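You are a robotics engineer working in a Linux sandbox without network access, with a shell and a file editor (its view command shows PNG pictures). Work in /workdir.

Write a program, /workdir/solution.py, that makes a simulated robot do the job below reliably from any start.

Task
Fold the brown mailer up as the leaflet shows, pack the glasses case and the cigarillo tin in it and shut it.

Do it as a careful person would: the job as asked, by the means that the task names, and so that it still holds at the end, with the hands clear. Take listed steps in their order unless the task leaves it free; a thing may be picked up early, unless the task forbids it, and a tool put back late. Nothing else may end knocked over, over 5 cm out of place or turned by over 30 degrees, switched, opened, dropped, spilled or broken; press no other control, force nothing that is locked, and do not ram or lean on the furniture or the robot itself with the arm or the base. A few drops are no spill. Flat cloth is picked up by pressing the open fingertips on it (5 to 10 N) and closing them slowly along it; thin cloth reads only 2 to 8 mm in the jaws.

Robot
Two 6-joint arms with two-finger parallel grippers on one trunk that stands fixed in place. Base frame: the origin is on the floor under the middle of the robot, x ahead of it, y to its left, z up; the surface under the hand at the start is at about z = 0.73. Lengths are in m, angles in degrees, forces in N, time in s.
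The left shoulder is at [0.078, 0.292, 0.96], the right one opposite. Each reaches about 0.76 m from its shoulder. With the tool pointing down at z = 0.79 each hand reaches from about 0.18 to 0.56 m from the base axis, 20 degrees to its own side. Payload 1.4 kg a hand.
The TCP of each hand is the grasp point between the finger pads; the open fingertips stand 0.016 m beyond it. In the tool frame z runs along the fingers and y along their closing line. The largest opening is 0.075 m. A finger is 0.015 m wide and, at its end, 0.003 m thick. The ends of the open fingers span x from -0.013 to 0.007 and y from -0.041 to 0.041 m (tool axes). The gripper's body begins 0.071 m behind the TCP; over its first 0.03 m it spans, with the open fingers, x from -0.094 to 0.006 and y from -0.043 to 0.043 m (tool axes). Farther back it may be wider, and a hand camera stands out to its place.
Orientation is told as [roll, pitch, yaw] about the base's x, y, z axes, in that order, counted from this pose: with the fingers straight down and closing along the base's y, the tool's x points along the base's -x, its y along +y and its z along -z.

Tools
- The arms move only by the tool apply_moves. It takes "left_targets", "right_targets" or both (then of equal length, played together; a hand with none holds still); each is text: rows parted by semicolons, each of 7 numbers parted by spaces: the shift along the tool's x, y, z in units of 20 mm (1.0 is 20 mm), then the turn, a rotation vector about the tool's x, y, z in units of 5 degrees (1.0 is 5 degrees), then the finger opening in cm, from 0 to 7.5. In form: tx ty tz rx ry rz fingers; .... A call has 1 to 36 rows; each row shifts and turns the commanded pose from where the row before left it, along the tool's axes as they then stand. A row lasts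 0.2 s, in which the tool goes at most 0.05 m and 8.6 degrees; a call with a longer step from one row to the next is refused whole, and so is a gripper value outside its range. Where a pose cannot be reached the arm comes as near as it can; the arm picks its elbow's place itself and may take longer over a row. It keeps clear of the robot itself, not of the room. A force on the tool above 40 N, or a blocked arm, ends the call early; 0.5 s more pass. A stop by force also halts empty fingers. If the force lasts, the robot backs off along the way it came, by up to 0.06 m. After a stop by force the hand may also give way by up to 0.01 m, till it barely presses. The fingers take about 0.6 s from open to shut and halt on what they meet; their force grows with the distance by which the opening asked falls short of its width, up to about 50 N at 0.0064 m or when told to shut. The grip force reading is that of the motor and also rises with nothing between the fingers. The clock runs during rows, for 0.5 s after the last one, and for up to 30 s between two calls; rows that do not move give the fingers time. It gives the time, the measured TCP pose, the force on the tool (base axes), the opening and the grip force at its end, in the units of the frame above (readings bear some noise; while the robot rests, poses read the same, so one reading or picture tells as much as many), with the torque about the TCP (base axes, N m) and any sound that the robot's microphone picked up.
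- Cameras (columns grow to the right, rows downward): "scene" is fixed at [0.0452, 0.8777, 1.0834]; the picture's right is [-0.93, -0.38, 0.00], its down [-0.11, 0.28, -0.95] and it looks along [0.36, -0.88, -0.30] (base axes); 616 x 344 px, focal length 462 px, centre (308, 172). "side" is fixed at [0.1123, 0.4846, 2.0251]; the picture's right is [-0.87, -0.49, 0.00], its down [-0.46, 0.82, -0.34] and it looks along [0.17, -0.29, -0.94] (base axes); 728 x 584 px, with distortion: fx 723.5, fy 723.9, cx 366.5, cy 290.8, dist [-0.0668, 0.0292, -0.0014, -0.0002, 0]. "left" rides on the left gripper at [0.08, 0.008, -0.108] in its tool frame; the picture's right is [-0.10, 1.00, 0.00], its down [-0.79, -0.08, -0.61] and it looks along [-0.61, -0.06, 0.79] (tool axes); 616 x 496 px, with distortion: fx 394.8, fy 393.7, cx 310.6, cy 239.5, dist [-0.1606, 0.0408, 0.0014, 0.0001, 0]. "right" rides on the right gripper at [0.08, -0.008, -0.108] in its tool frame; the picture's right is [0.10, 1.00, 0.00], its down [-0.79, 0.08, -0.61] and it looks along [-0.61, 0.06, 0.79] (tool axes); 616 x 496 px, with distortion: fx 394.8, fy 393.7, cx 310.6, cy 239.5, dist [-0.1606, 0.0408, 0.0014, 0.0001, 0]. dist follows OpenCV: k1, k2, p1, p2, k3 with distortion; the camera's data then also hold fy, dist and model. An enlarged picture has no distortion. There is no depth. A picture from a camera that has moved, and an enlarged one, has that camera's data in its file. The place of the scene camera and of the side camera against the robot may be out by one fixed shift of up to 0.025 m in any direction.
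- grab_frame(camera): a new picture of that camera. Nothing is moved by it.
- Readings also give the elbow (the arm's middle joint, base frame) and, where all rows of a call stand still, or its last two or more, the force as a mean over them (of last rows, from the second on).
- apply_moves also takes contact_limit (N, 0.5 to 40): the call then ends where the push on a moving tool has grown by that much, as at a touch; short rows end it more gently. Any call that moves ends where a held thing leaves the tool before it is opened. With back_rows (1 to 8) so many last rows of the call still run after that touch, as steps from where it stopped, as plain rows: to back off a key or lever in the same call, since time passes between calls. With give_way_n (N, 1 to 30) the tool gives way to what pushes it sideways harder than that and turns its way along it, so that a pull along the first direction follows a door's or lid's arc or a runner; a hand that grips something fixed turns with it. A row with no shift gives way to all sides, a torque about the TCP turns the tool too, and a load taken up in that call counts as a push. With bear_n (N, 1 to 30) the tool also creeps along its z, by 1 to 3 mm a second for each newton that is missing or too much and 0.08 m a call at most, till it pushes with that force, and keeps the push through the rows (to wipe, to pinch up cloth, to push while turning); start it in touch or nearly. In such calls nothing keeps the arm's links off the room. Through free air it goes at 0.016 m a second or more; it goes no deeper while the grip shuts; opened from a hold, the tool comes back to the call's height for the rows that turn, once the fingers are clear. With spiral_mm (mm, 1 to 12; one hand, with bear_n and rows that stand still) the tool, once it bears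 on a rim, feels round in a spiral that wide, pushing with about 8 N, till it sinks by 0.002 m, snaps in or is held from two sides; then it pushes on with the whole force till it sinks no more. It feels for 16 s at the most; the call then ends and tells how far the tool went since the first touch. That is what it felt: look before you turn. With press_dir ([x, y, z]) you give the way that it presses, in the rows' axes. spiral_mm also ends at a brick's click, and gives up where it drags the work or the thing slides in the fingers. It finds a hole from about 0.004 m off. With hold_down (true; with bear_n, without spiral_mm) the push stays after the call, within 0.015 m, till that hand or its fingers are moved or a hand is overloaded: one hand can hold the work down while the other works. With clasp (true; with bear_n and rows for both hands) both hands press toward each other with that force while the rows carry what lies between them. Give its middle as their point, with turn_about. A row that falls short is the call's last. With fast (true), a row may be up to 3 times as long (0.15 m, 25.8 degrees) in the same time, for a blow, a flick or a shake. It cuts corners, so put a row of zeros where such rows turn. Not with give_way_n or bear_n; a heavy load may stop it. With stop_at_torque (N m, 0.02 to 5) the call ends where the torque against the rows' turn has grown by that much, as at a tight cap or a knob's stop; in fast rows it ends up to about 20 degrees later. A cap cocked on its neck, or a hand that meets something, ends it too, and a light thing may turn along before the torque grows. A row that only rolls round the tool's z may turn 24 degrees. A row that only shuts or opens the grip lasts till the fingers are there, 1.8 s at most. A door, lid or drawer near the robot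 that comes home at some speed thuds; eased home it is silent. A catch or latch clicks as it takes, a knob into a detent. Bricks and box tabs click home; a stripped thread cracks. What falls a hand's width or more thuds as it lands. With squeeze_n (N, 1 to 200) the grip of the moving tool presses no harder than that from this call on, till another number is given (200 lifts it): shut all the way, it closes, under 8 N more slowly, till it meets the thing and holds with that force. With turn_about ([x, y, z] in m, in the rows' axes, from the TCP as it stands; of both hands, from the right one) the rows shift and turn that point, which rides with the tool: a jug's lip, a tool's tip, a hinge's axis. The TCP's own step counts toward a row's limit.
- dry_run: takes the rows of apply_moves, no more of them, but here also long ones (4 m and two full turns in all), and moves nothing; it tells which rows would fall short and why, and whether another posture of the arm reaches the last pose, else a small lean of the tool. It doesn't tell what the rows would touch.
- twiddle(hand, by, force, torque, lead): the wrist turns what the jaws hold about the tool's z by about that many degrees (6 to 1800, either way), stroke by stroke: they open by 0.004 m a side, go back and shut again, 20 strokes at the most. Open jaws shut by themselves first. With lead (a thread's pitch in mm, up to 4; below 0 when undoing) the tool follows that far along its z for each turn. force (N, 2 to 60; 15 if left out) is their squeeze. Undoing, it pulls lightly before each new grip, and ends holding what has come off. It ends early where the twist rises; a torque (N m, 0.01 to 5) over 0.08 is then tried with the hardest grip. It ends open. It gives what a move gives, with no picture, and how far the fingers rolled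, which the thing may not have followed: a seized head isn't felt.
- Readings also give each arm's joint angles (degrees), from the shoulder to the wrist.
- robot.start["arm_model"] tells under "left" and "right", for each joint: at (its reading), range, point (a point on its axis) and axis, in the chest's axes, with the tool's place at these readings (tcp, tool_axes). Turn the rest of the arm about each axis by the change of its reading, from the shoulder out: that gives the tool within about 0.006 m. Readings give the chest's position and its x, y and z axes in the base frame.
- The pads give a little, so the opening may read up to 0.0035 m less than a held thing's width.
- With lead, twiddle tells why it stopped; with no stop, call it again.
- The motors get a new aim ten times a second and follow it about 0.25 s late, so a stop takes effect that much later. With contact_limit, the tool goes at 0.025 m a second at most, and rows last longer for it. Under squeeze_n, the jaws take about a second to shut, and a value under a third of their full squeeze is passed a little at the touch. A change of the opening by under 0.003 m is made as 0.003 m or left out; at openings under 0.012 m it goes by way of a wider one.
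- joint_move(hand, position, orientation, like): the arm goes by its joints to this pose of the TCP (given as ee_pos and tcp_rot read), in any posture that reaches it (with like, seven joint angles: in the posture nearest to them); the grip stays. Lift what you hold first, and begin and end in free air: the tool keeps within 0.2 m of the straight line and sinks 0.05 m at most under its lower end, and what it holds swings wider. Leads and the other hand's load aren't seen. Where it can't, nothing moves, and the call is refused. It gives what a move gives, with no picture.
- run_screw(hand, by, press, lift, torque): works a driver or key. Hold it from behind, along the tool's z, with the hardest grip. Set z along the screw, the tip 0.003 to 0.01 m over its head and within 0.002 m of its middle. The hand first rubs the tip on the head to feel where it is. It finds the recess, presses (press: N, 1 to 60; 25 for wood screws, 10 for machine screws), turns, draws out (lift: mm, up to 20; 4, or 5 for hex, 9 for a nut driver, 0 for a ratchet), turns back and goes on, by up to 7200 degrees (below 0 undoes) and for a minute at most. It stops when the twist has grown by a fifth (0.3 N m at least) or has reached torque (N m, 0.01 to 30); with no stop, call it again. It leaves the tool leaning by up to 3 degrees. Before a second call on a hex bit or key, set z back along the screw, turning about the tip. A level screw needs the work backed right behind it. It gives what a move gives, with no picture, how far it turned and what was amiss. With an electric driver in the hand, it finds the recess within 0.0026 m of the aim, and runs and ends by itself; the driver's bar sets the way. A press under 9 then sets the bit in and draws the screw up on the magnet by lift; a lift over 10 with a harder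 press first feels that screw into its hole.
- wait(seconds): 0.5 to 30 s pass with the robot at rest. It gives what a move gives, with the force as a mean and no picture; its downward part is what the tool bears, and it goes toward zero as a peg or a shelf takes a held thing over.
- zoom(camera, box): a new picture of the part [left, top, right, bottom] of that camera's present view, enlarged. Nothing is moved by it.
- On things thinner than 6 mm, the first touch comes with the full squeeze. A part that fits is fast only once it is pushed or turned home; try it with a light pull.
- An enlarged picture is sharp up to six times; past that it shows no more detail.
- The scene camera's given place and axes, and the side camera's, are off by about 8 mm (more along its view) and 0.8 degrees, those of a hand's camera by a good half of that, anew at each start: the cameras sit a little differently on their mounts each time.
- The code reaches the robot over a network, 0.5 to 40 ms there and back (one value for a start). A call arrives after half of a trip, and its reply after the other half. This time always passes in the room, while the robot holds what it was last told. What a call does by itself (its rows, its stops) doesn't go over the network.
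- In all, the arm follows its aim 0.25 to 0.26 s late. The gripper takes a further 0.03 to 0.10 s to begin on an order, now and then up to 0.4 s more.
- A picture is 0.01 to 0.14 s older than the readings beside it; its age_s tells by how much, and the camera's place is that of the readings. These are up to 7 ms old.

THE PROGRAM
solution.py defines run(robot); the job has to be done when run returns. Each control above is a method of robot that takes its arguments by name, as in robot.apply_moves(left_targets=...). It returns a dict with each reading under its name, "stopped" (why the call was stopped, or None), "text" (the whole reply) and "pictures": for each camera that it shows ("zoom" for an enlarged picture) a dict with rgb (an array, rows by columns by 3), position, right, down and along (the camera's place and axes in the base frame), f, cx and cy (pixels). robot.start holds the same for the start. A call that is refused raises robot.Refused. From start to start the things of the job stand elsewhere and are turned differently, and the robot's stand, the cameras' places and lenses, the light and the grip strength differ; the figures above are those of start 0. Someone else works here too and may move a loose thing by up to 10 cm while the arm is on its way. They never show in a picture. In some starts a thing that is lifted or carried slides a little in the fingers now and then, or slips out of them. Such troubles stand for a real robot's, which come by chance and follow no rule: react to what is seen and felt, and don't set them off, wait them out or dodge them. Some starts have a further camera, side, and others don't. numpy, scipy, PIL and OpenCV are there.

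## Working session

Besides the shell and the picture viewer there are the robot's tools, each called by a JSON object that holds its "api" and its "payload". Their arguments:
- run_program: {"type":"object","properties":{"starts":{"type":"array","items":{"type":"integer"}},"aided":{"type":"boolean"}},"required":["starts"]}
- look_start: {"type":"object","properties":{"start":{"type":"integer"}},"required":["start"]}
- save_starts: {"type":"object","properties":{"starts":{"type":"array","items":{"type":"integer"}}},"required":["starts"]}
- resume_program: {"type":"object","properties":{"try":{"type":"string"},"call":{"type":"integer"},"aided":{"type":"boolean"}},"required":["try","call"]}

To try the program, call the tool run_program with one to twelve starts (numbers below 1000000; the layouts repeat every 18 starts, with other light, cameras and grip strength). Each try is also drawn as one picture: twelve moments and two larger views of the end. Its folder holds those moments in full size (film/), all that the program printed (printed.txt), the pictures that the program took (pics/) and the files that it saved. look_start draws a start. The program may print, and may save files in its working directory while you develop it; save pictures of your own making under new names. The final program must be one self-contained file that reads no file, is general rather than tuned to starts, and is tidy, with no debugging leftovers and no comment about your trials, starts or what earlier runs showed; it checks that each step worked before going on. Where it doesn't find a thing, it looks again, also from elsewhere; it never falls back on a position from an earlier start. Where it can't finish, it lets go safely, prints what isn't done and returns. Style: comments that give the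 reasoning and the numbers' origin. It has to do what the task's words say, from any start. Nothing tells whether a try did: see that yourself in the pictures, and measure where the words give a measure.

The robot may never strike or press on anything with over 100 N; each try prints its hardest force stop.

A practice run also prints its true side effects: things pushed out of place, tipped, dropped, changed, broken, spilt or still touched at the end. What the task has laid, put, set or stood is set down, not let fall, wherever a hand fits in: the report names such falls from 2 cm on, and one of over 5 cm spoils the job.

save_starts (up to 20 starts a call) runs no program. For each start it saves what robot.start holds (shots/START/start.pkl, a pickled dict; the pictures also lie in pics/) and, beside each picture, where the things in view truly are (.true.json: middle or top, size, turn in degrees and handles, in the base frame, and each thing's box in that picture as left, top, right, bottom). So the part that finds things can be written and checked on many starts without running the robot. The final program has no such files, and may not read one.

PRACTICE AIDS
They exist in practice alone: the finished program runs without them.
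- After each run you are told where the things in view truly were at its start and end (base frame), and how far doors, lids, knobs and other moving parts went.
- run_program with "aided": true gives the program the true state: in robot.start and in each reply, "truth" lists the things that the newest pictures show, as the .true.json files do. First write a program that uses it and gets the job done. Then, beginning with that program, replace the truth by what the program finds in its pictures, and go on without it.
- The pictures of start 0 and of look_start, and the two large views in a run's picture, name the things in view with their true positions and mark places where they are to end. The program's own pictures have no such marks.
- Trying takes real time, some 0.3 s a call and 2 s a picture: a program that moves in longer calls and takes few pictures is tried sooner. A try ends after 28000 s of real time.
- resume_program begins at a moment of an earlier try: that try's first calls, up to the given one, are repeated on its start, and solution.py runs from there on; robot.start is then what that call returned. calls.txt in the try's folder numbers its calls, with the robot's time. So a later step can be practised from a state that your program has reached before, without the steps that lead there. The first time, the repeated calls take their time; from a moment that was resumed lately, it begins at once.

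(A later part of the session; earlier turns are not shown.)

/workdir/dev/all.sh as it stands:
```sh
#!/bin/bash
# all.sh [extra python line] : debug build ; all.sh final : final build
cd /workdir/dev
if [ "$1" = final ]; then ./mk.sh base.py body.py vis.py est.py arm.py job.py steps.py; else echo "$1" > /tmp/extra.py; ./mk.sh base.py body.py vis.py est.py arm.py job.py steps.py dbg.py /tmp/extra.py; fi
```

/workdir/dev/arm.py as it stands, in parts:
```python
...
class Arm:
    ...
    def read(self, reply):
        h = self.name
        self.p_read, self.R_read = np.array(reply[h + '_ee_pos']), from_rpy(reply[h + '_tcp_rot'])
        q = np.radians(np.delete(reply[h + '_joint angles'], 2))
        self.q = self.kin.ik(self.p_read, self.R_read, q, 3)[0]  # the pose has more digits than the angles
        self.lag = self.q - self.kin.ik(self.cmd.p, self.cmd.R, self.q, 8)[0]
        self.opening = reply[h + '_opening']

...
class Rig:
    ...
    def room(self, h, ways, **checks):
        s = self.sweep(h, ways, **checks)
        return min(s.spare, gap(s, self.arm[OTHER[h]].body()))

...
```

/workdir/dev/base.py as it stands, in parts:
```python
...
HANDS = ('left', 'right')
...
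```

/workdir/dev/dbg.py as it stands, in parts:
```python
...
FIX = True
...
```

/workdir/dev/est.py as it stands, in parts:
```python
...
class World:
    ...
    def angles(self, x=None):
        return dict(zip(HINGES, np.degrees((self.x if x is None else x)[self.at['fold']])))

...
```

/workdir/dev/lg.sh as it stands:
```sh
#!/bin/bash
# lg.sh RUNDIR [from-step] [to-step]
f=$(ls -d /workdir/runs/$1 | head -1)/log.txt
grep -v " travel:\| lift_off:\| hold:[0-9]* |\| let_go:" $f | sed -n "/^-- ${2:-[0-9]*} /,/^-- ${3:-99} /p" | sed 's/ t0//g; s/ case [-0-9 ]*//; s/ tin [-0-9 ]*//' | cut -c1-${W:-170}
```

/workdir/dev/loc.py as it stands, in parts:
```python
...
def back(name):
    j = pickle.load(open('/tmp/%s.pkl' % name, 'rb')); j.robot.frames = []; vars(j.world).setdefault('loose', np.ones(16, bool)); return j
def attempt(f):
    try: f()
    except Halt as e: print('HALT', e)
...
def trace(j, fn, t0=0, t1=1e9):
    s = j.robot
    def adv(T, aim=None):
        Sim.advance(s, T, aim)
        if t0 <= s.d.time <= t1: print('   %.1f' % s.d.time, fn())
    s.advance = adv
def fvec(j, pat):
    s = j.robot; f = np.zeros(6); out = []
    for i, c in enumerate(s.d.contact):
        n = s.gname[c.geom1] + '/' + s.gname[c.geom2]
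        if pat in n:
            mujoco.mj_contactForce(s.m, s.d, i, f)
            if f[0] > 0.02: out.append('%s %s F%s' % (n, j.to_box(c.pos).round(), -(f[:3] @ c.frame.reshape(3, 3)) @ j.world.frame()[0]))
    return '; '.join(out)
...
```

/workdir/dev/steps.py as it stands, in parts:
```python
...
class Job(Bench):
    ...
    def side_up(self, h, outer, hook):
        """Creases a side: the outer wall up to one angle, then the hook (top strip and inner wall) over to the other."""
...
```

```bash
cd /workdir/dev && cat > /tmp/t8.py <<'E'
exec(open('/workdir/dev/loc.py').read())
j=back('b5'); s=j.robot; j.loud=False
for h in HANDS: print(h, np.degrees(s.off[h]), j.err)
def f():
    A=s.angles(); return 'out %.0f top %.0f inn %.0f'%(A['outerL'],A['topL'],A['innerL'])+' '+fvec(j,'left_f')
trace(j,f,134.6,141)
attempt(lambda: j.side_up('left',44,100))
E
python3 /tmp/t8.py | cut -c1-150 | awk 'NR<4 || NR%2==0'
```

```text
left [-0.  0. -0. -0. -0.  0.] 0.0
right [ 0.  0. -0. -0.  0.  0.] 0.0
   134.8 out 0 top 15 inn 9 
   135.0 out 0 top 15 inn 9 
   135.7 out 0 top 15 inn 9 
   136.4 out 0 top 15 inn 9 
   136.8 out 0 top 18 inn 12 innerL/left_fp0 [-13. 229.  33.] F[ 0.4 -1.4 -0.4]
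   137.2 out 2 top 23 inn 16 innerL/left_fp0 [-12. 221.  48.] F[-0.  -1.5 -0.3]
   137.6 out 4 top 28 inn 20 innerL/left_fp0 [-12. 212.  60.] F[ 0.2 -1.3 -0.4]; innerL/left_fp0 [ 16. 212.  60.] F[ 0.1 -1.  -0.3]
   138.0 out 7 top 32 inn 22 innerL/left_fp0 [-11. 203.  69.] F[ 0.  -0.4 -0.1]; innerL/left_fp0 [ 14. 203.  69.] F[ 0.2 -2.  -0.7]
   138.4 out 9 top 35 inn 24 innerL/left_fp0 [ 11. 194.  77.] F[ 0.4 -2.4 -0.8]
   138.8 out 12 top 37 inn 26 innerL/left_fp0 [-12. 184.  76.] F[ 0.5 -0.9 -0. ]; innerL/left_fp0 [  0. 184.  76.] F[ 0.5 -1.3 -0.3]
   139.2 out 14 top 42 inn 29 innerL/left_fp0 [-13. 176.  84.] F[ 0.4 -1.2 -0. ]; innerL/left_fp0 [ -1. 176.  84.] F[ 0.2 -1.3 -0.7]
   139.6 out 0 top 16 inn 9 
   140.0 out 0 top 16 inn 9 
   140.4 out 0 top 16 inn 9 
   140.8 out 0 top 16 inn 9 
```

```bash
cd /workdir/dev && ./all.sh 'FIX=False'
```

```text
(no output)
```

{"api": "run_program", "payload": {"starts": [0,2,3,5,8,9,11,13], "aided": true}}

```text
start 0: the program ran to its end; ended at 492 s after 319 calls; force stops 0; side effects: parcel right inner is still touched; picture: runs/054_start0/film.png
truly, at the start (base frame, m): brown mailer middle [0.273, 0.217, 0.731], turned -105.0 degrees; glasses case middle [0.31, -0.233, 0.748], turned -9.0 degrees; brown mailer inside top [0.277, 0.216, 0.733], turned -105.0 degrees; cigarillo tin middle [0.324, -0.147, 0.747], turned -9.0 degrees; brown mailer right inner wall middle [0.219, 0.017, 0.731], turned to 0.0 degrees (shut 90.0, open 0.0); brown mailer right wall top middle [0.229, 0.053, 0.731], turned to 0.0 degrees (shut 90.0, open 0.0); brown mailer right outer wall middle [0.239, 0.089, 0.731], turned to -0.0 degrees (shut 90.0, open 0.0); brown mailer right back ear middle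 [0.33, 0.076, 0.731], turned to 0.0 degrees (shut 90.0, open 0.0); brown mailer back wall middle [0.363, 0.193, 0.731], turned to -0.0 degrees (shut 90.0, open 0.0); grey parts board middle [0.317, -0.191, 0.734], turned -9.0 degrees; brown mailer front wall middle [0.184, 0.241, 0.731], turned to 0.0 degrees (shut 90.0, open 0.0); brown mailer right lid wing middle [0.422, 0.06, 0.731], turned to 0.0 degrees (shut 90.0, open 0.0); brown mailer right front ear middle [0.153, 0.124, 0.731], turned to -0.0 degrees (shut 90.0, open 0.0); brown mailer left outer wall middle [0.308, 0.345, 0.731], turned to -0.0 degrees (shut 90.0, open 0.0); brown mailer left back ear middle [0.394, 0.31, 0.731], turned to 0.0 degrees (shut 90.0, open 0.0); brown mailer lid middle [0.451, 0.169, 0.731], turned to -0.0 degrees (shut 90.0, open 0.0)
truly, at the end (base frame, m): brown mailer middle [0.392, 0.184, 0.731], turned -89.0 degrees; glasses case middle [0.31, -0.233, 0.748], turned -9.0 degrees; brown mailer inside top [0.396, 0.184, 0.733], turned -89.0 degrees; cigarillo tin middle [0.324, -0.147, 0.747], turned -9.0 degrees; brown mailer right inner wall middle [0.394, 0.103, 0.806], turned to 18.3 degrees (shut 90.0, open 0.0); brown mailer right wall top middle [0.395, 0.068, 0.798], turned to 78.4 degrees (shut 90.0, open 0.0); brown mailer right front ear middle [0.358, 0.086, 0.767], turned to 86.6 degrees (shut 90.0, open 0.0); brown mailer front wall middle [0.33, 0.182, 0.765], turned to 84.3 degrees (shut 90.0, open 0.0); brown mailer right outer wall middle [0.394, 0.075, 0.764], turned to 72.2 degrees (shut 90.0, open 0.0); brown mailer right back ear middle [0.475, 0.09, 0.767], turned to 89.4 degrees (shut 90.0, open 0.0); brown mailer back wall middle [0.483, 0.185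, 0.743], turned to 19.5 degrees (shut 90.0, open 0.0); brown mailer left front ear middle [0.354, 0.28, 0.767], turned to 84.9 degrees (shut 90.0, open 0.0); brown mailer left back ear middle [0.471, 0.281, 0.767], turned to 87.7 degrees (shut 90.0, open 0.0); brown mailer left outer wall middle [0.39, 0.314, 0.744], turned to 22.1 degrees (shut 90.0, open 0.0); brown mailer lid middle [0.57, 0.187, 0.773], turned to -0.9 degrees (shut 90.0, open 0.0); brown mailer right lid wing middle [0.572, 0.075, 0.773], turned to -0.0 degrees (shut 90.0, open 0.0)
truly, parts that move: brown mailer right inner wall turns from 90 (shut) to 0 (open) degrees: 0 at the start, 0 to 30.6 on the way, 18.3 at the end; brown mailer right wall top turns from 90 (shut) to 0 (open) degrees: 0 at the start, 0 to 100.2 on the way, 78.4 at the end; brown mailer right outer wall turns from 90 (shut) to 0 (open) degrees: -0 at the start, -0 to 92 on the way, 72.2 at the end; brown mailer right back ear turns from 90 (shut) to 0 (open) degrees: 0 at the start, 0 to 157.7 on the way, 89.4 at the end; brown mailer back wall turns from 90 (shut) to 0 (open) degrees: -0 at the start, -0.2 to 56.9 on the way, 19.5 at the end; brown mailer front wall turns from 90 (shut) to 0 (open) degrees: 0 at the start, 0 to 145.7 on the way, 84.3 at the end; brown mailer right lid wing turns from 90 (shut) to 0 (open) degrees: 0 at the start, 0 to 0 on the way, -0 at the end; brown mailer right front ear turns from 90 (shut) to 0 (open) degrees: -0 at the start, -25.5 to 153.1 on the way, 86.6 at the end
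398.7 #261 TROUBLE the mailer is not where it was
429.9 #279 TROUBLE the mailer is not where it was
453.0 #295 TROUBLE the mailer is not where it was
Not done: raise the back wall and roll the right side (the mailer is not where it was).
The hands could not be parked (right hand out of reach, approached as far as the arm can: row 5 (row 5: the arm would meet the other arm; short by 0.004 m and 0.0 degrees)).
END 492 s

start 2: the program ran to its end; ended at 734 s after 468 calls; force stops 0; side effects: none; picture: runs/054_start2/film.png
truly, at the start (base frame, m): brown mailer middle [0.346, 0.14, 0.731], turned -106.0 degrees; glasses case middle [0.405, -0.208, 0.748], turned -117.0 degrees; brown mailer inside top [0.35, 0.138, 0.733], turned -106.0 degrees; cigarillo tin middle [0.483, -0.248, 0.747], turned -117.0 degrees; brown mailer left outer wall middle [0.383, 0.267, 0.731], turned to -0.0 degrees (shut 90.0, open 0.0); brown mailer front wall middle [0.257, 0.165, 0.731], turned to 0.0 degrees (shut 90.0, open 0.0); brown mailer left front ear middle [0.291, 0.281, 0.731], turned to -0.0 degrees (shut 90.0, open 0.0); brown mailer back wall middle [0.435, 0.114, 0.731], turned to -0.0 degrees (shut 90.0, open 0.0); brown mailer left wall top middle [0.393, 0.303, 0.731], turned to 0.0 degrees (shut 90.0, open 0.0); brown mailer left back ear middle [0.468, 0.231, 0.731], turned to 0.0 degrees (shut 90.0, open 0.0); brown mailer left inner wall middle [0.403, 0.338, 0.731], turned to 0.0 degrees (shut 90.0, open 0.0); brown mailer right outer wall middle [0.309, 0.012, 0.731], turned to -0.0 degrees (shut 90.0, open 0.0); brown mailer right front ear middle [0.224, 0.048, 0.731], turned to -0.0 degrees (shut 90.0, open 0.0); brown mailer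 right back ear middle [0.4, -0.002, 0.731], turned to 0.0 degrees (shut 90.0, open 0.0); brown mailer lid middle [0.523, 0.088, 0.731], turned to -0.0 degrees (shut 90.0, open 0.0); brown mailer left lid wing middle [0.554, 0.196, 0.731], turned to 0.0 degrees (shut 90.0, open 0.0)
truly, at the end (base frame, m): brown mailer middle [0.379, 0.164, 0.731], turned -89.0 degrees; glasses case middle [0.376, 0.172, 0.743], turned -89.0 degrees; brown mailer inside top [0.383, 0.164, 0.733], turned -89.0 degrees; cigarillo tin middle [0.373, 0.165, 0.763], turned -89.0 degrees; brown mailer left wall top middle [0.377, 0.259, 0.8], turned to 90.0 degrees (shut 90.0, open 0.0); brown mailer left front ear middle [0.344, 0.258, 0.764], turned to 89.5 degrees (shut 90.0, open 0.0); brown mailer left outer wall middle [0.377, 0.262, 0.766], turned to 89.6 degrees (shut 90.0, open 0.0); brown mailer left inner wall middle [0.377, 0.255, 0.766], turned to 89.4 degrees (shut 90.0, open 0.0); brown mailer left lid wing middle [0.378, 0.247, 0.772], turned to 97.5 degrees (shut 90.0, open 0.0); grey parts board middle [0.443, -0.228, 0.734], turned -117.0 degrees; brown mailer left back ear middle [0.409, 0.259, 0.764], turned to 89.5 degrees (shut 90.0, open 0.0); brown mailer lid middle [0.38, 0.164, 0.797], turned to 91.4 degrees (shut 90.0, open 0.0); brown mailer front wall middle [0.32, 0.162, 0.765], turned to 89.5 degrees (shut 90.0, open 0.0); brown mailer tuck flap middle [0.323, 0.162, 0.764], turned to 88.2 degrees (shut 90.0, open 0.0); brown mailer back wall middle [0.437, 0.165, 0.766], turned to 90.8 degrees (shut 90.0, open 0.0); brown mailer right wall top middle [0.381, 0.068, 0.8], turned to 84.5 degrees (shut 90.0, open 0.0)
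truly, parts that move: brown mailer left outer wall turns from 90 (shut) to 0 (open) degrees: -0 at the start, -0 to 90.1 on the way, 89.6 at the end; brown mailer front wall turns from 90 (shut) to 0 (open) degrees: 0 at the start, 0 to 147.2 on the way, 89.5 at the end; brown mailer left front ear turns from 90 (shut) to 0 (open) degrees: -0 at the start, -24 to 153 on the way, 89.5 at the end; brown mailer back wall turns from 90 (shut) to 0 (open) degrees: -0 at the start, -0.1 to 91.8 on the way, 90.8 at the end; brown mailer left wall top turns from 90 (shut) to 0 (open) degrees: 0 at the start, 0 to 98.8 on the way, 90 at the end; brown mailer left back ear turns from 90 (shut) to 0 (open) degrees: 0 at the start, 0 to 155.5 on the way, 89.5 at the end; brown mailer left inner wall turns from 90 (shut) to 0 (open) degrees: 0 at the start, 0 to 105.9 on the way, 89.4 at the end; brown mailer right outer wall turns from 90 (shut) to 0 (open) degrees: -0 at the start, -0 to 90.4 on the way, 89.6 at the end
END 734 s

start 3: the program ran to its end; ended at 510 s after 307 calls; force stops 0; side effects: none; picture: runs/054_start3/film.png
truly, at the start (base frame, m): brown mailer middle [0.435, 0.188, 0.731], turned -98.0 degrees; glasses case middle [0.507, -0.205, 0.748], turned 166.0 degrees; brown mailer inside top [0.439, 0.188, 0.733], turned -98.0 degrees; cigarillo tin middle [0.485, -0.29, 0.747], turned 166.0 degrees; brown mailer left front ear middle [0.362, 0.322, 0.731], turned to -0.0 degrees (shut 90.0, open 0.0); brown mailer left inner wall middle [0.465, 0.393, 0.731], turned to 0.0 degrees (shut 90.0, open 0.0); brown mailer left wall top middle [0.46, 0.356, 0.731], turned to 0.0 degrees (shut 90.0, open 0.0); brown mailer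 left outer wall middle [0.454, 0.319, 0.731], turned to -0.0 degrees (shut 90.0, open 0.0); grey parts board middle [0.496, -0.247, 0.734], turned 166.0 degrees; brown mailer front wall middle [0.343, 0.202, 0.731], turned to 0.0 degrees (shut 90.0, open 0.0); brown mailer left back ear middle [0.543, 0.295, 0.731], turned to 0.0 degrees (shut 90.0, open 0.0)
truly, at the end (base frame, m): brown mailer middle [0.374, 0.181, 0.731], turned -87.0 degrees; glasses case middle [0.507, -0.205, 0.748], turned 166.0 degrees; brown mailer inside top [0.378, 0.182, 0.733], turned -87.0 degrees; cigarillo tin middle [0.485, -0.29, 0.747], turned 166.0 degrees; brown mailer left inner wall middle [0.364, 0.359, 0.795], turned to 3.5 degrees (shut 90.0, open 0.0); brown mailer left wall top middle [0.364, 0.344, 0.761], turned to 40.1 degrees (shut 90.0, open 0.0); brown mailer left front ear middle [0.334, 0.276, 0.766], turned to 84.9 degrees (shut 90.0, open 0.0); brown mailer left outer wall middle [0.366, 0.311, 0.745], turned to 22.8 degrees (shut 90.0, open 0.0); brown mailer left back ear middle [0.437, 0.28, 0.772], turned to 89.7 degrees (shut 90.0, open 0.0); brown mailer left lid wing middle [0.525, 0.303, 0.809], turned to 0.0 degrees (shut 90.0, open 0.0); grey parts board middle [0.496, -0.247, 0.734], turned 166.0 degrees; brown mailer front wall middle [0.313, 0.178, 0.765], turned to 86.7 degrees (shut 90.0, open 0.0); brown mailer right wall top middle [0.382, 0.041, 0.787], turned to 56.3 degrees (shut 90.0, open 0.0); brown mailer back wall middle [0.46, 0.186, 0.752], turned to 37.8 degrees (shut 90.0, open 0.0); brown mailer lid middle [0.532, 0.191, 0.808], turned to -0.0 degrees (shut 90.0, open 0.0); brown mailer right inner wall middle [0.38, 0.072, 0.804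], turned to 48.6 degrees (shut 90.0, open 0.0)
truly, parts that move: brown mailer left front ear turns from 90 (shut) to 0 (open) degrees: -0 at the start, -24.7 to 152.6 on the way, 84.9 at the end; brown mailer left inner wall turns from 90 (shut) to 0 (open) degrees: 0 at the start, 0 to 16.1 on the way, 3.5 at the end; brown mailer left wall top turns from 90 (shut) to 0 (open) degrees: 0 at the start, 0 to 78 on the way, 40.1 at the end; brown mailer left outer wall turns from 90 (shut) to 0 (open) degrees: -0 at the start, -0 to 49.7 on the way, 22.8 at the end; brown mailer front wall turns from 90 (shut) to 0 (open) degrees: 0 at the start, 0 to 147.5 on the way, 86.7 at the end; brown mailer left back ear turns from 90 (shut) to 0 (open) degrees: 0 at the start, 0 to 161.2 on the way, 89.7 at the end; brown mailer right inner wall turns from 90 (shut) to 0 (open) degrees: 0 at the start, 0 to 89 on the way, 48.6 at the end; brown mailer right wall top turns from 90 (shut) to 0 (open) degrees: 0 at the start, 0 to 98.8 on the way, 56.3 at the end
438.4 #280 TROUBLE the tabs did not click
449.6 #287 TROUBLE there is no room for both arms
466.5 #294 TROUBLE there is no room for both arms
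Not done: raise the back wall and roll the right side (there is no room for both arms).
END 510 s

start 5: the program ran to its end; ended at 901 s after 550 calls; force stops 0; side effects: none; picture: runs/054_start5/film.png
truly, at the start (base frame, m): brown mailer middle [0.439, 0.089, 0.731], turned -53.0 degrees; glasses case middle [0.565, -0.232, 0.748], turned 145.0 degrees; brown mailer inside top [0.442, 0.091, 0.733], turned -53.0 degrees; cigarillo tin middle [0.514, -0.304, 0.747], turned 145.0 degrees; brown mailer left front ear middle [0.293, 0.131, 0.731], turned to -0.0 degrees (shut 90.0, open 0.0); brown mailer front wall middle [0.365, 0.033, 0.731], turned to 0.0 degrees (shut 90.0, open 0.0); brown mailer left outer wall middle [0.359, 0.195, 0.731], turned to -0.0 degrees (shut 90.0, open 0.0); brown mailer left wall top middle [0.337, 0.224, 0.731], turned to -0.0 degrees (shut 90.0, open 0.0); brown mailer left inner wall middle [0.315, 0.254, 0.731], turned to -0.0 degrees (shut 90.0, open 0.0); brown mailer right front ear middle [0.439, -0.063, 0.731], turned to -0.0 degrees (shut 90.0, open 0.0); brown mailer left back ear middle [0.439, 0.241, 0.731], turned to 0.0 degrees (shut 90.0, open 0.0); brown mailer back wall middle [0.514, 0.145, 0.731], turned to -0.0 degrees (shut 90.0, open 0.0); brown mailer right outer wall middle [0.519, -0.017, 0.731], turned to -0.0 degrees (shut 90.0, open 0.0); brown mailer right wall top middle [0.541, -0.047, 0.731], turned to 0.0 degrees (shut 90.0, open 0.0); brown mailer right back ear middle [0.585, 0.047, 0.731], turned to 0.0 degrees (shut 90.0, open 0.0); brown mailer left lid wing middle [0.519, 0.289, 0.731], turned to 0.0 degrees (shut 90.0, open 0.0)
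truly, at the end (base frame, m): brown mailer middle [0.385, 0.166, 0.731], turned -91.0 degrees; glasses case middle [0.38, 0.172, 0.743], turned -90.0 degrees; brown mailer inside top [0.389, 0.166, 0.733], turned -91.0 degrees; cigarillo tin middle [0.377, 0.164, 0.763], turned -90.0 degrees; brown mailer left wall top middle [0.386, 0.261, 0.8], turned to 90.0 degrees (shut 90.0, open 0.0); brown mailer left front ear middle [0.353, 0.262, 0.764], turned to 89.5 degrees (shut 90.0, open 0.0); brown mailer left outer wall middle [0.386, 0.265, 0.766], turned to 89.6 degrees (shut 90.0, open 0.0); brown mailer left inner wall middle [0.386, 0.257, 0.766], turned to 89.4 degrees (shut 90.0, open 0.0); brown mailer left lid wing middle [0.387, 0.25, 0.772], turned to 97.7 degrees (shut 90.0, open 0.0); brown mailer left back ear middle [0.418, 0.261, 0.764], turned to 89.5 degrees (shut 90.0, open 0.0); brown mailer lid middle [0.385, 0.166, 0.797], turned to 91.5 degrees (shut 90.0, open 0.0); brown mailer front wall middle [0.325, 0.167, 0.765], turned to 89.5 degrees (shut 90.0, open 0.0); brown mailer tuck flap middle [0.328, 0.167, 0.764], turned to 88.1 degrees (shut 90.0, open 0.0); grey parts board middle [0.54, -0.267, 0.734], turned 145.0 degrees; brown mailer back wall middle [0.443, 0.166, 0.766], turned to 90.8 degrees (shut 90.0, open 0.0); brown mailer right wall top middle [0.384, 0.071, 0.8], turned to 88.9 degrees (shut 90.0, open 0.0)
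truly, parts that move: brown mailer left front ear turns from 90 (shut) to 0 (open) degrees: -0 at the start, -35 to 152.3 on the way, 89.5 at the end; brown mailer front wall turns from 90 (shut) to 0 (open) degrees: 0 at the start, 0 to 149.8 on the way, 89.5 at the end; brown mailer left outer wall turns from 90 (shut) to 0 (open) degrees: -0 at the start, -0 to 90.2 on the way, 89.6 at the end; brown mailer left wall top turns from 90 (shut) to 0 (open) degrees: -0 at the start, -0 to 94.6 on the way, 90 at the end; brown mailer left inner wall turns from 90 (shut) to 0 (open) degrees: -0 at the start, -0 to 107.9 on the way, 89.4 at the end; brown mailer right front ear turns from 90 (shut) to 0 (open) degrees: -0 at the start, -39.2 to 152.6 on the way, 89.5 at the end; brown mailer left back ear turns from 90 (shut) to 0 (open) degrees: 0 at the start, 0 to 156.3 on the way, 89.5 at the end; brown mailer back wall turns from 90 (shut) to 0 (open) degrees: -0 at the start, -0.6 to 92.3 on the way, 90.8 at the end
681.6 #438 TROUBLE the lid sprang open
744.5 #472 TROUBLE the lid sprang open
805.4 #504 TROUBLE the lid sprang open
END 901 s

start 8: the program ran to its end; ended at 746 s after 467 calls; force stops 0; side effects: none; picture: runs/054_start8/film.png
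truly, at the start (base frame, m): brown mailer middle [0.428, 0.015, 0.731], turned -116.0 degrees; glasses case middle [0.537, -0.331, 0.748], turned 76.0 degrees; brown mailer inside top [0.431, 0.013, 0.733], turned -116.0 degrees; cigarillo tin middle [0.452, -0.31, 0.747], turned 76.0 degrees; brown mailer right inner wall middle [0.337, -0.171, 0.731], turned to 0.0 degrees (shut 90.0, open 0.0); brown mailer right wall top middle [0.353, -0.138, 0.731], turned to 0.0 degrees (shut 90.0, open 0.0); grey parts board middle [0.496, -0.321, 0.734], turned 76.0 degrees; brown mailer right outer wall middle [0.369, -0.104, 0.731], turned to -0.0 degrees (shut 90.0, open 0.0); brown mailer right back ear middle [0.457, -0.135, 0.731], turned to 0.0 degrees (shut 90.0, open 0.0); brown mailer left front ear middle [0.399, 0.164, 0.731], turned to -0.0 degrees (shut 90.0, open 0.0); brown mailer left inner wall middle [0.518, 0.2, 0.731], turned to 0.0 degrees (shut 90.0, open 0.0); brown mailer right front ear middle [0.292, -0.054, 0.731], turned to -0.0 degrees (shut 90.0, open 0.0); brown mailer left wall top middle [0.502, 0.167, 0.731], turned to 0.0 degrees (shut 90.0, open 0.0); brown mailer right lid wing middle [0.544, -0.167, 0.731], turned to 0.0 degrees (shut 90.0, open 0.0); brown mailer left outer wall middle [0.486, 0.134, 0.731], turned to -0.0 degrees (shut 90.0, open 0.0); yellow napkin middle [0.587, 0.742, 0.753], its own corners [[0.574, 0.752, 0.737], [0.623, 0.677, 0.735], [0.592, 0.706, 0.776], [0.6, 0.794, 0.735]], 15% lying open
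truly, at the end (base frame, m): brown mailer middle [0.377, 0.168, 0.731], turned -85.0 degrees; glasses case middle [0.375, 0.18, 0.743], turned 95.0 degrees; brown mailer inside top [0.381, 0.168, 0.733], turned -85.0 degrees; cigarillo tin middle [0.372, 0.171, 0.763], turned 94.0 degrees; brown mailer left wall top middle [0.368, 0.263, 0.8], turned to 89.2 degrees (shut 90.0, open 0.0); brown mailer left lid wing middle [0.368, 0.246, 0.787], turned to 108.9 degrees (shut 90.0, open 0.0); brown mailer left front ear middle [0.335, 0.26, 0.764], turned to 89.5 degrees (shut 90.0, open 0.0); brown mailer left outer wall middle [0.368, 0.266, 0.766], turned to 89.6 degrees (shut 90.0, open 0.0); brown mailer left inner wall middle [0.369, 0.259, 0.766], turned to 90.2 degrees (shut 90.0, open 0.0); brown mailer left back ear middle [0.401, 0.266, 0.764], turned to 89.5 degrees (shut 90.0, open 0.0); brown mailer lid middle [0.38, 0.168, 0.81], turned to 79.3 degrees (shut 90.0, open 0.0); brown mailer tuck flap middle [0.322, 0.163, 0.791], turned to 98.2 degrees (shut 90.0, open 0.0); grey parts board middle [0.496, -0.321, 0.734], turned 76.0 degrees; brown mailer front wall middle [0.318, 0.163, 0.765], turned to 89.4 degrees (shut 90.0, open 0.0); brown mailer back wall middle [0.436, 0.174, 0.766], turned to 89.9 degrees (shut 90.0, open 0.0); brown mailer right wall top middle [0.386, 0.073, 0.8], turned to 87.9 degrees (shut 90.0, open 0.0)
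truly, parts that move: brown mailer right inner wall turns from 90 (shut) to 0 (open) degrees: 0 at the start, 0 to 109.8 on the way, 91.5 at the end; brown mailer right wall top turns from 90 (shut) to 0 (open) degrees: 0 at the start, 0 to 98.7 on the way, 87.9 at the end; brown mailer right outer wall turns from 90 (shut) to 0 (open) degrees: -0 at the start, -0 to 90.4 on the way, 89.6 at the end; brown mailer right back ear turns from 90 (shut) to 0 (open) degrees: 0 at the start, 0 to 152.3 on the way, 89.5 at the end; brown mailer left front ear turns from 90 (shut) to 0 (open) degrees: -0 at the start, -25.3 to 152.2 on the way, 89.5 at the end; brown mailer left inner wall turns from 90 (shut) to 0 (open) degrees: 0 at the start, -1.2 to 106.7 on the way, 90.2 at the end; brown mailer right front ear turns from 90 (shut) to 0 (open) degrees: -0 at the start, -30.4 to 152.5 on the way, 89.5 at the end; brown mailer left wall top turns from 90 (shut) to 0 (open) degrees: 0 at the start, 0 to 97.3 on the way, 89.2 at the end
Not done: shut the lid (it does not stay).
END 746 s

start 9: the program ran to its end; ended at 315 s after 203 calls; force stops 0; side effects: none; picture: runs/054_start9/film.png
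truly, at the start (base frame, m): brown mailer middle [0.404, 0.283, 0.731], turned -102.0 degrees; glasses case middle [0.397, -0.123, 0.748], turned -107.0 degrees; brown mailer inside top [0.408, 0.282, 0.733], turned -102.0 degrees; cigarillo tin middle [0.481, -0.149, 0.747], turned -107.0 degrees; brown mailer front wall middle [0.313, 0.302, 0.731], turned to 0.0 degrees (shut 90.0, open 0.0); brown mailer right front ear middle [0.289, 0.184, 0.731], turned to -0.0 degrees (shut 90.0, open 0.0); brown mailer right outer wall middle [0.376, 0.153, 0.731], turned to -0.0 degrees (shut 90.0, open 0.0); brown mailer right wall top middle [0.368, 0.117, 0.731], turned to 0.0 degrees (shut 90.0, open 0.0); brown mailer left front ear middle [0.34, 0.421, 0.731], turned to -0.0 degrees (shut 90.0, open 0.0); brown mailer right inner wall middle [0.36, 0.081, 0.731], turned to 0.0 degrees (shut 90.0, open 0.0); brown mailer back wall middle [0.495, 0.263, 0.731], turned to -0.0 degrees (shut 90.0, open 0.0); brown mailer left outer wall middle [0.432, 0.412, 0.731], turned to -0.0 degrees (shut 90.0, open 0.0); brown mailer right back ear middle [0.468, 0.145, 0.731], turned to 0.0 degrees (shut 90.0, open 0.0); brown mailer left wall top middle [0.44, 0.449, 0.731], turned to 0.0 degrees (shut 90.0, open 0.0); brown mailer left back ear middle [0.519, 0.382, 0.731], turned to 0.0 degrees (shut 90.0, open 0.0); brown mailer left inner wall middle [0.448, 0.485, 0.731], turned to 0.0 degrees (shut 90.0, open 0.0)
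truly, at the end (base frame, m): brown mailer middle [0.32, 0.279, 0.732], turned -52.0 degrees; glasses case middle [0.397, -0.123, 0.748], turned -107.0 degrees; brown mailer inside top [0.323, 0.281, 0.733], turned -52.0 degrees; cigarillo tin middle [0.481, -0.149, 0.747], turned -107.0 degrees; brown mailer right front ear middle [0.351, 0.151, 0.765], turned to 22.5 degrees (shut 90.0, open 0.0); brown mailer right outer wall middle [0.402, 0.174, 0.732], turned to 0.4 degrees (shut 90.0, open 0.0); brown mailer right wall top middle [0.425, 0.145, 0.732], turned to -0.3 degrees (shut 90.0, open 0.0); brown mailer front wall middle [0.27, 0.239, 0.765], turned to 81.2 degrees (shut 90.0, open 0.0); brown mailer right inner wall middle [0.448, 0.116, 0.732], turned to -0.3 degrees (shut 90.0, open 0.0); brown mailer right back ear middle [0.451, 0.26, 0.758], turned to 89.4 degrees (shut 90.0, open 0.0); brown mailer left back ear middle [0.333, 0.41, 0.758], turned to 88.6 degrees (shut 90.0, open 0.0); brown mailer back wall middle [0.393, 0.336, 0.732], turned to -0.0 degrees (shut 90.0, open 0.0); brown mailer left front ear middle [0.23, 0.331, 0.768], turned to 84.8 degrees (shut 90.0, open 0.0); brown mailer left inner wall middle [0.211, 0.417, 0.795], turned to 6.3 degrees (shut 90.0, open 0.0); brown mailer lid middle [0.465, 0.393, 0.732], turned to 0.0 degrees (shut 90.0, open 0.0); brown mailer left outer wall middle [0.24, 0.381, 0.745], turned to 22.9 degrees (shut 90.0, open 0.0)
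truly, parts that move: brown mailer front wall turns from 90 (shut) to 0 (open) degrees: 0 at the start, 0 to 147 on the way, 81.2 at the end; brown mailer right front ear turns from 90 (shut) to 0 (open) degrees: -0 at the start, -27.9 to 48.6 on the way, 22.5 at the end; brown mailer right outer wall turns from 90 (shut) to 0 (open) degrees: -0 at the start, -0 to 0.6 on the way, 0.4 at the end; brown mailer right wall top turns from 90 (shut) to 0 (open) degrees: 0 at the start, -0.3 to 0 on the way, -0.3 at the end; brown mailer left front ear turns from 90 (shut) to 0 (open) degrees: -0 at the start, -23.4 to 151.6 on the way, 84.8 at the end; brown mailer right inner wall turns from 90 (shut) to 0 (open) degrees: 0 at the start, -0.3 to 0 on the way, -0.3 at the end; brown mailer back wall turns from 90 (shut) to 0 (open) degrees: -0 at the start, -0.1 to -0 on the way, -0 at the end; brown mailer left outer wall turns from 90 (shut) to 0 (open) degrees: -0 at the start, -0 to 49.9 on the way, 22.9 at the end
300.2 #193 TROUBLE the right arm cannot reach [0.4 0.2 0.8]
306.8 #196 TROUBLE the right arm cannot reach [0.3 0.2 0.8]
310.5 #199 TROUBLE the right arm cannot reach [0.3 0.1 0.9]
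Not done: fold the right front ear (the right arm cannot reach [0.3 0.1 0.8]).
The hands could not be parked (the right arm cannot reach [0.3 0.1 0.8]).
END 315 s

start 11: the program ran to its end; ended at 142 s after 97 calls; force stops 1, the hardest at 43 N; side effects: none; picture: runs/054_start11/film.png
truly, at the start (base frame, m): brown mailer middle [0.306, 0.027, 0.731], turned -104.0 degrees; glasses case middle [0.404, -0.417, 0.748], turned -29.0 degrees; brown mailer inside top [0.31, 0.026, 0.733], turned -104.0 degrees; cigarillo tin middle [0.446, -0.34, 0.747], turned -29.0 degrees; grey parts board middle [0.424, -0.38, 0.734], turned -29.0 degrees; brown mailer front wall middle [0.216, 0.049, 0.731], turned to 0.0 degrees (shut 90.0, open 0.0); brown mailer back wall middle [0.397, 0.005, 0.731], turned to -0.0 degrees (shut 90.0, open 0.0); brown mailer right inner wall middle [0.258, -0.174, 0.731], turned to 0.0 degrees (shut 90.0, open 0.0); brown mailer left outer wall middle [0.338, 0.156, 0.731], turned to -0.0 degrees (shut 90.0, open 0.0); brown mailer left front ear middle [0.246, 0.166, 0.731], turned to -0.0 degrees (shut 90.0, open 0.0); brown mailer right outer wall middle [0.275, -0.102, 0.731], turned to -0.0 degrees (shut 90.0, open 0.0); brown mailer right front ear middle [0.189, -0.069, 0.731], turned to -0.0 degrees (shut 90.0, open 0.0); brown mailer right back ear middle [0.367, -0.113, 0.731], turned to 0.0 degrees (shut 90.0, open 0.0); brown mailer right wall top middle [0.266, -0.138, 0.731], turned to 0.0 degrees (shut 90.0, open 0.0); brown mailer left wall top middle [0.347, 0.192, 0.731], turned to 0.0 degrees (shut 90.0, open 0.0); brown mailer left back ear middle [0.424, 0.123, 0.731], turned to 0.0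 degrees (shut 90.0, open 0.0)
truly, at the end (base frame, m): brown mailer middle [0.322, 0.175, 0.732], turned -97.0 degrees; glasses case middle [0.404, -0.417, 0.748], turned -29.0 degrees; brown mailer inside top [0.326, 0.174, 0.733], turned -97.0 degrees; cigarillo tin middle [0.446, -0.34, 0.747], turned -29.0 degrees; brown mailer left inner wall middle [0.348, 0.38, 0.732], turned to 0.0 degrees (shut 90.0, open 0.0); brown mailer left wall top middle [0.343, 0.343, 0.732], turned to 0.0 degrees (shut 90.0, open 0.0); brown mailer left outer wall middle [0.339, 0.306, 0.732], turned to 0.0 degrees (shut 90.0, open 0.0); brown mailer left front ear middle [0.246, 0.307, 0.732], turned to 0.0 degrees (shut 90.0, open 0.0); brown mailer left back ear middle [0.425, 0.26, 0.758], turned to 85.0 degrees (shut 90.0, open 0.0); grey parts board middle [0.424, -0.38, 0.734], turned -29.0 degrees; brown mailer right inner wall middle [0.296, -0.03, 0.732], turned to 0.0 degrees (shut 90.0, open 0.0); brown mailer front wall middle [0.23, 0.187, 0.732], turned to 0.1 degrees (shut 90.0, open 0.0); brown mailer right wall top middle [0.3, 0.006, 0.732], turned to -0.0 degrees (shut 90.0, open 0.0); brown mailer left lid wing middle [0.519, 0.263, 0.732], turned to 0.1 degrees (shut 90.0, open 0.0); brown mailer back wall middle [0.414, 0.163, 0.732], turned to -0.0 degrees (shut 90.0, open 0.0); brown mailer right outer wall middle [0.305, 0.043, 0.732], turned to 0.0 degrees (shut 90.0, open 0.0)
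truly, parts that move: brown mailer front wall turns from 90 (shut) to 0 (open) degrees: 0 at the start, 0 to 0.1 on the way, 0.1 at the end; brown mailer back wall turns from 90 (shut) to 0 (open) degrees: -0 at the start, -0.3 to 0.2 on the way, -0 at the end; brown mailer right inner wall turns from 90 (shut) to 0 (open) degrees: 0 at the start, 0 to 0 on the way, 0 at the end; brown mailer left outer wall turns from 90 (shut) to 0 (open) degrees: -0 at the start, -0 to -0 on the way, 0 at the end; brown mailer left front ear turns from 90 (shut) to 0 (open) degrees: -0 at the start, -0 to -0 on the way, 0 at the end; brown mailer right outer wall turns from 90 (shut) to 0 (open) degrees: -0 at the start, -0 to 0.3 on the way, 0 at the end; brown mailer right front ear turns from 90 (shut) to 0 (open) degrees: -0 at the start, -0 to 0.2 on the way, 0.2 at the end; brown mailer right back ear turns from 90 (shut) to 0 (open) degrees: 0 at the start, 0 to 0.3 on the way, 0.3 at the end
110.8 #75 TROUBLE left hand out of reach, approached as far as the arm can: row 1 (row 1: the arm would meet
112.8 #77 TROUBLE left hand out of reach, approached as far as the arm can: row 2 (row 2: the arm would meet
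114.7 #79 TROUBLE left hand out of reach, approached as far as the arm can: row 1 (row 1: the arm would meet
Not done: raise the front wall (stopped in row 6 (right hand): the force on the tool passed its limit at 43 N (the readings are from after the stop); the commanded pose is now the measured one).
END 142 s

start 13: the program ran to its end; ended at 520 s after 344 calls; force stops 0; side effects: parcel is still touched; parcel right inner is still touched; picture: runs/054_start13/film.png
truly, at the start (base frame, m): brown mailer middle [0.368, 0.252, 0.731], turned -46.0 degrees; glasses case middle [0.464, -0.255, 0.748], turned 45.0 degrees; brown mailer inside top [0.37, 0.255, 0.733], turned -46.0 degrees; cigarillo tin middle [0.402, -0.193, 0.747], turned 45.0 degrees; brown mailer right front ear middle [0.387, 0.101, 0.731], turned to -0.0 degrees (shut 90.0, open 0.0); grey parts board middle [0.434, -0.225, 0.734], turned 45.0 degrees; brown mailer front wall middle [0.301, 0.187, 0.731], turned to 0.0 degrees (shut 90.0, open 0.0); brown mailer left front ear middle [0.217, 0.275, 0.731], turned to -0.0 degrees (shut 90.0, open 0.0); brown mailer right inner wall middle [0.512, 0.104, 0.731], turned to 0.0 degrees (shut 90.0, open 0.0); brown mailer right wall top middle [0.486, 0.13, 0.731], turned to 0.0 degrees (shut 90.0, open 0.0); brown mailer left outer wall middle [0.275, 0.347, 0.731], turned to -0.0 degrees (shut 90.0, open 0.0); brown mailer right outer wall middle [0.46, 0.157, 0.731], turned to -0.0 degrees (shut 90.0, open 0.0); brown mailer left wall top middle [0.249, 0.373, 0.731], turned to 0.0 degrees (shut 90.0, open 0.0); brown mailer back wall middle [0.434, 0.317, 0.731], turned to -0.0 degrees (shut 90.0, open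 0.0); brown mailer left inner wall middle [0.223, 0.4, 0.731], turned to 0.0 degrees (shut 90.0, open 0.0); brown mailer left back ear middle [0.348, 0.403, 0.731], turned to 0.0 degrees (shut 90.0, open 0.0)
truly, at the end (base frame, m): brown mailer middle [0.384, 0.177, 0.731], turned -89.0 degrees; glasses case middle [0.464, -0.255, 0.748], turned 45.0 degrees; brown mailer inside top [0.388, 0.177, 0.733], turned -89.0 degrees; cigarillo tin middle [0.402, -0.193, 0.747], turned 45.0 degrees; brown mailer right inner wall middle [0.386, 0.085, 0.767], turned to 94.1 degrees (shut 90.0, open 0.0); brown mailer right front ear middle [0.353, 0.081, 0.765], turned to 89.5 degrees (shut 90.0, open 0.0); brown mailer right outer wall middle [0.386, 0.078, 0.766], turned to 89.6 degrees (shut 90.0, open 0.0); brown mailer left front ear middle [0.348, 0.271, 0.765], turned to 89.5 degrees (shut 90.0, open 0.0); brown mailer left wall top middle [0.381, 0.272, 0.8], turned to 83.1 degrees (shut 90.0, open 0.0); brown mailer right back ear middle [0.42, 0.082, 0.765], turned to 89.5 degrees (shut 90.0, open 0.0); brown mailer right wall top middle [0.386, 0.081, 0.8], turned to 85.3 degrees (shut 90.0, open 0.0); brown mailer front wall middle [0.324, 0.175, 0.765], turned to 88.8 degrees (shut 90.0, open 0.0); brown mailer left inner wall middle [0.382, 0.268, 0.767], turned to 96.3 degrees (shut 90.0, open 0.0); brown mailer left outer wall middle [0.381, 0.275, 0.766], turned to 89.6 degrees (shut 90.0, open 0.0); brown mailer back wall middle [0.443, 0.178, 0.766], turned to 89.1 degrees (shut 90.0, open 0.0); brown mailer left back ear middle [0.415, 0.272, 0.765], turned to 89.5 degrees (shut 90.0, open 0.0)
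truly, parts that move: brown mailer right front ear turns from 90 (shut) to 0 (open) degrees: -0 at the start, -28.6 to 153.4 on the way, 89.5 at the end; brown mailer front wall turns from 90 (shut) to 0 (open) degrees: 0 at the start, 0 to 147.3 on the way, 88.8 at the end; brown mailer left front ear turns from 90 (shut) to 0 (open) degrees: -0 at the start, -24 to 152.9 on the way, 89.5 at the end; brown mailer right inner wall turns from 90 (shut) to 0 (open) degrees: 0 at the start, -0.9 to 103 on the way, 94.1 at the end; brown mailer right wall top turns from 90 (shut) to 0 (open) degrees: 0 at the start, 0 to 100.1 on the way, 85.3 at the end; brown mailer left outer wall turns from 90 (shut) to 0 (open) degrees: -0 at the start, -0 to 90.3 on the way, 89.6 at the end; brown mailer right outer wall turns from 90 (shut) to 0 (open) degrees: -0 at the start, -0 to 90.4 on the way, 89.6 at the end; brown mailer left wall top turns from 90 (shut) to 0 (open) degrees: 0 at the start, 0 to 99.5 on the way, 83.1 at the end
337.9 #226 TROUBLE the panel did not come up
511.7 #336 TROUBLE left hand out of reach, approached as far as the arm can: row 4 (row 4: the arm would meet
513.8 #338 TROUBLE left hand out of reach, approached as far as the arm can: row 1 (row 1: the arm would meet
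515.9 #340 TROUBLE left hand out of reach, approached as far as the arm can: row 1 (row 1: the arm would meet
Not done: roll the left side (left hand out of reach, approached as far as the arm can: row 1 (row 1: the arm would meet the robot's body; short by 0.023 m and 1.0 degrees)).
The hands could not be parked (left hand out of reach, approached as far as the arm can: row 1 (row 1: the arm would meet the robot's body; short by 0.025 m and 1.0 degrees)).
END 520 s
```

```bash
cd /workdir
W=200 dev/lg.sh 054_start11 2 | tail -32
```

```text
-- 2 slide the blank within reach #50
   best (0, 90)
 83.0 #56 drag:1269 0.4s LOOK m0.92 box [2.6 1.2 0.2]  
 84.8 #57 drag:1270 |  | l [90 96 26] e[-2 1 -2] g40 F[0 1 1]
 86.2 #58 drag:1271 | bearL=90 box 308 28 -13 | l [92 95 25] e[0 0 -3] g2 F[1 0 4]
 90.9 #59 slide:1249 | bearL=89 box 336 206 -7 | l [63 286 26] e[-1 -1 -2] g2 F[-2 -1 -1]
 96.8 #68 drag:1275 0.4s LOOK m0.95 box [ 2.1 -1.2  0. ]  
-- 3 raise the front wall #68
   hold right [28.  3.  6.] [  0. -45.  90.]
102.6 #72 hold:1190 0.4s LOOK m0.91 box [ 2.1 -1.  -0. ]  
   option (26, 30, 7, 5)
110.8 #75 raise_edge:1314 |  | l [-99 20 31] e[0 0 0] g75 F[0 0 1]
110.8 #75 TROUBLE left hand out of reach, approached as far as the arm can: row 1 (row 1: the arm would meet
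112.8 #77 TROUBLE left hand out of reach, approached as far as the arm can: row 2 (row 2: the arm would meet
114.7 #79 TROUBLE left hand out of reach, approached as far as the arm can: row 1 (row 1: the arm would meet
120.1 #86 recover:1799 2.4s LOOK m0.91 box [ 1.7  1.4 -0.2]  
   hold right [28.  3.  6.] [ -0. -45.  90.]
125.2 #90 hold:1190 0.4s LOOK m0.92 box [ 1.8  0.9 -0.4]  
   STOP stopped in row 6 (right hand): the force on the tool passed its limit at 43 N (the readings are from after the stop); the commanded pose is now the me
Not done: raise the front wall (stopped in row 6 (right hand): the force on the tool passed its limit at 43 N (the readings are from after the stop); the commanded pose is now the measured one).
END 142 s
```

```bash
cd /workdir && W=200 dev/lg.sh 054_start9 6 | tail -32; grep -n "^-- \|LOOK\|CALIB" runs/054_start9/log.txt | head -24 | cut -c1-150
```

```text
-- 6 fold the right back ear #150
   hold left [34. 20.  4.] [-20.  -9.   3.]
243.4 #155 hold:1190 0.4s LOOK m0.96 box [-1.2  0.8  0.5] front+4 
   option (88, 36, 25, 3)
250.9 #158 raise_edge:1314 |  | r [87 -120 12] e[-5 -2 -3] g75 F[-1 -1 2]
250.9 #161 raise_edge:1315 0.5s LOOK m0.93 box [-1.1  1.2  0.5] front+5 
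252.2 #162 raise_edge:1317 |  | r [88 -119 12] e[-3 -1 -3] g75 F[-4 -4 2]
256.3 #167 raise_edge:1319 | front=81 | r [87 -117 10] e[-4 1 3] g75 F[-3 -2 8]
257.5 #168 raise_edge:1322 | front=80 fearR=-15 | r [83 -112 8] e[-8 0 -1] g75 F[-4 -9 4]
260.3 #169 raise_edge:1323 | fearR=-13 bearR=44 | r [85 -97 46] e[-6 -4 -5] g75 F[-4 -9 2] l [31 17 3] e[-3 -3 -1] g0 F[0 1 18]
261.8 #170 raise_edge:1324 | bearR=18 | r [89 -126 30] e[-3 -4 -9] g75 F[4 4 -1] l [31 17 3] e[-3 -3 -1] g0 F[0 1 20]
261.8 #173 raise_edge:1325 1.2s LOOK m0.92 box [-1.1  1.3  0.3] front+11 
264.7 #174 crease_flat:1372 |  | r [89 -140 27] e[-3 -1 -7] g30 F[3 2 -1]
265.6 #175 crease_flat:1372 |  | r [88 -141 11] e[-3 -1 -3] g30 F[-4 -2 8]
274.1 #177 crease_flat:1372 | bearR=158 | r [88 -45 29] e[-3 2 -3] g30 F[-2 -4 2] l [31 17 3] e[-3 -3 -1] g0 F[1 1 19]
276.5 #178 crease_flat:1374 | bearR=90 | r [94 -88 90] e[3 0 -2] g30 F[0 0 -1] l [31 17 3] e[-3 -3 -1] g0 F[1 1 19]
276.5 #181 crease_flat:1375 1.1s LOOK m0.94 box [-1.3  1.3  0.3] front+11 
-- 7 fold the right front ear #181
   hold left [34. 50.  4.] [-20.  -9.   3.]
282.8 #186 hold:1190 0.5s LOOK m0.95 box [-1.2  1.7  0.3] front+11 
   option (15, np.float64(49.023599242161325))
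290.4 #191 front_ear:1421 0.5s LOOK m0.95 box [-1.   1.4  0.3] front+11 
292.5 #192 front_ear:1423 |  | r [-58 -122 25] e[-1 -1 -1] g75 F[-1 -1 2]
300.2 #193 front_ear:1426 | front=87 fearR=49 | r [-27 -125 38] e[2 -5 -3] g3 F[0 -1 0]
300.2 #193 front_ear:1428 |  | r [-27 -125 38] e[-8 -35 -3] g3 F[0 -1 0]
300.2 #193 TROUBLE the right arm cannot reach [0.4 0.2 0.8]
306.8 #196 TROUBLE the right arm cannot reach [0.3 0.2 0.8]
310.5 #199 TROUBLE the right arm cannot reach [0.3 0.1 0.9]
Not done: fold the right front ear (the right arm cannot reach [0.3 0.1 0.8]).
The hands could not be parked (the right arm cannot reach [0.3 0.1 0.8]).
END 315 s
1:-- 0 find the mailer #0
13: 39.2 #22 attempt:1816 CALIB m0.91 box [-0.5  0.6 -0.4]  
15:-- 1 fold the left back ear #22
18: 45.3 #26 hold:1190 0.4s LOOK m0.93 box [-0.4  1.3 -0.3]  
23: 53.3 #32 raise_edge:1315 0.4s LOOK m0.92 box [ 0.2  2.1 -0.5]  
29: 64.6 #44 raise_edge:1325 1.1s LOOK m0.93 box [ 0.3  2.7 -0.3]  
34: 78.5 #52 crease_flat:1375 1.1s LOOK m0.93 box [ 0.1  1.6 -0.4]  
35:-- 2 slide the blank within reach #52
40: 89.7 #58 drag:1269 0.4s LOOK m0.96 box [-0.4  1.7 -0.4]  
46:100.4 #69 drag:1275 0.4s LOOK m0.92 box [ 0.2  1.6 -0.3]  
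47:-- 3 raise the front wall #69
50:106.2 #73 hold:1190 0.4s LOOK m0.89 box [ 0.3  1.6 -0.3]  
55:115.3 #79 raise_edge:1315 0.4s LOOK m0.90 box [ 0.2  2.  -0.4]  
61:124.1 #87 raise_edge:1325 1.0s LOOK m0.93 box [ 0.   2.1 -0.4]  
66:140.5 #95 crease_flat:1375 2.8s LOOK m0.94 box [-0.7  2.2 -0.4]  
72:158.7 #103 crease_flat:1375 2.9s LOOK m0.92 box [-1.1  2.5 -0.5] front+6 fearL-3 
73:-- 4 fold the left front ear #103
77:170.3 #108 hold:1190 0.4s LOOK m0.88 box [-1.2  2.8 -0.5] front+6 fearL-3 
81:176.5 #113 front_ear:1421 0.4s LOOK m0.88 box [-0.8  2.5 -0.5] front+6 fearL-3 
87:196.2 #121 front_ear:1431 1.3s LOOK m0.96 box [-0.4  1.7  0.4] front+6 
88:-- 5 crease the left side #121
92:202.4 #126 hold:1190 0.5s LOOK m0.94 box [-1.1  1.5  0.4] front+6 
97:209.3 #132 raise_edge:1315 0.4s LOOK m0.89 box [-0.6  2.   0.3] front+6 
103:219.9 #142 raise_edge:1325 1.1s LOOK m0.89 box [-0.5  2.5  0.4] front+6 
```

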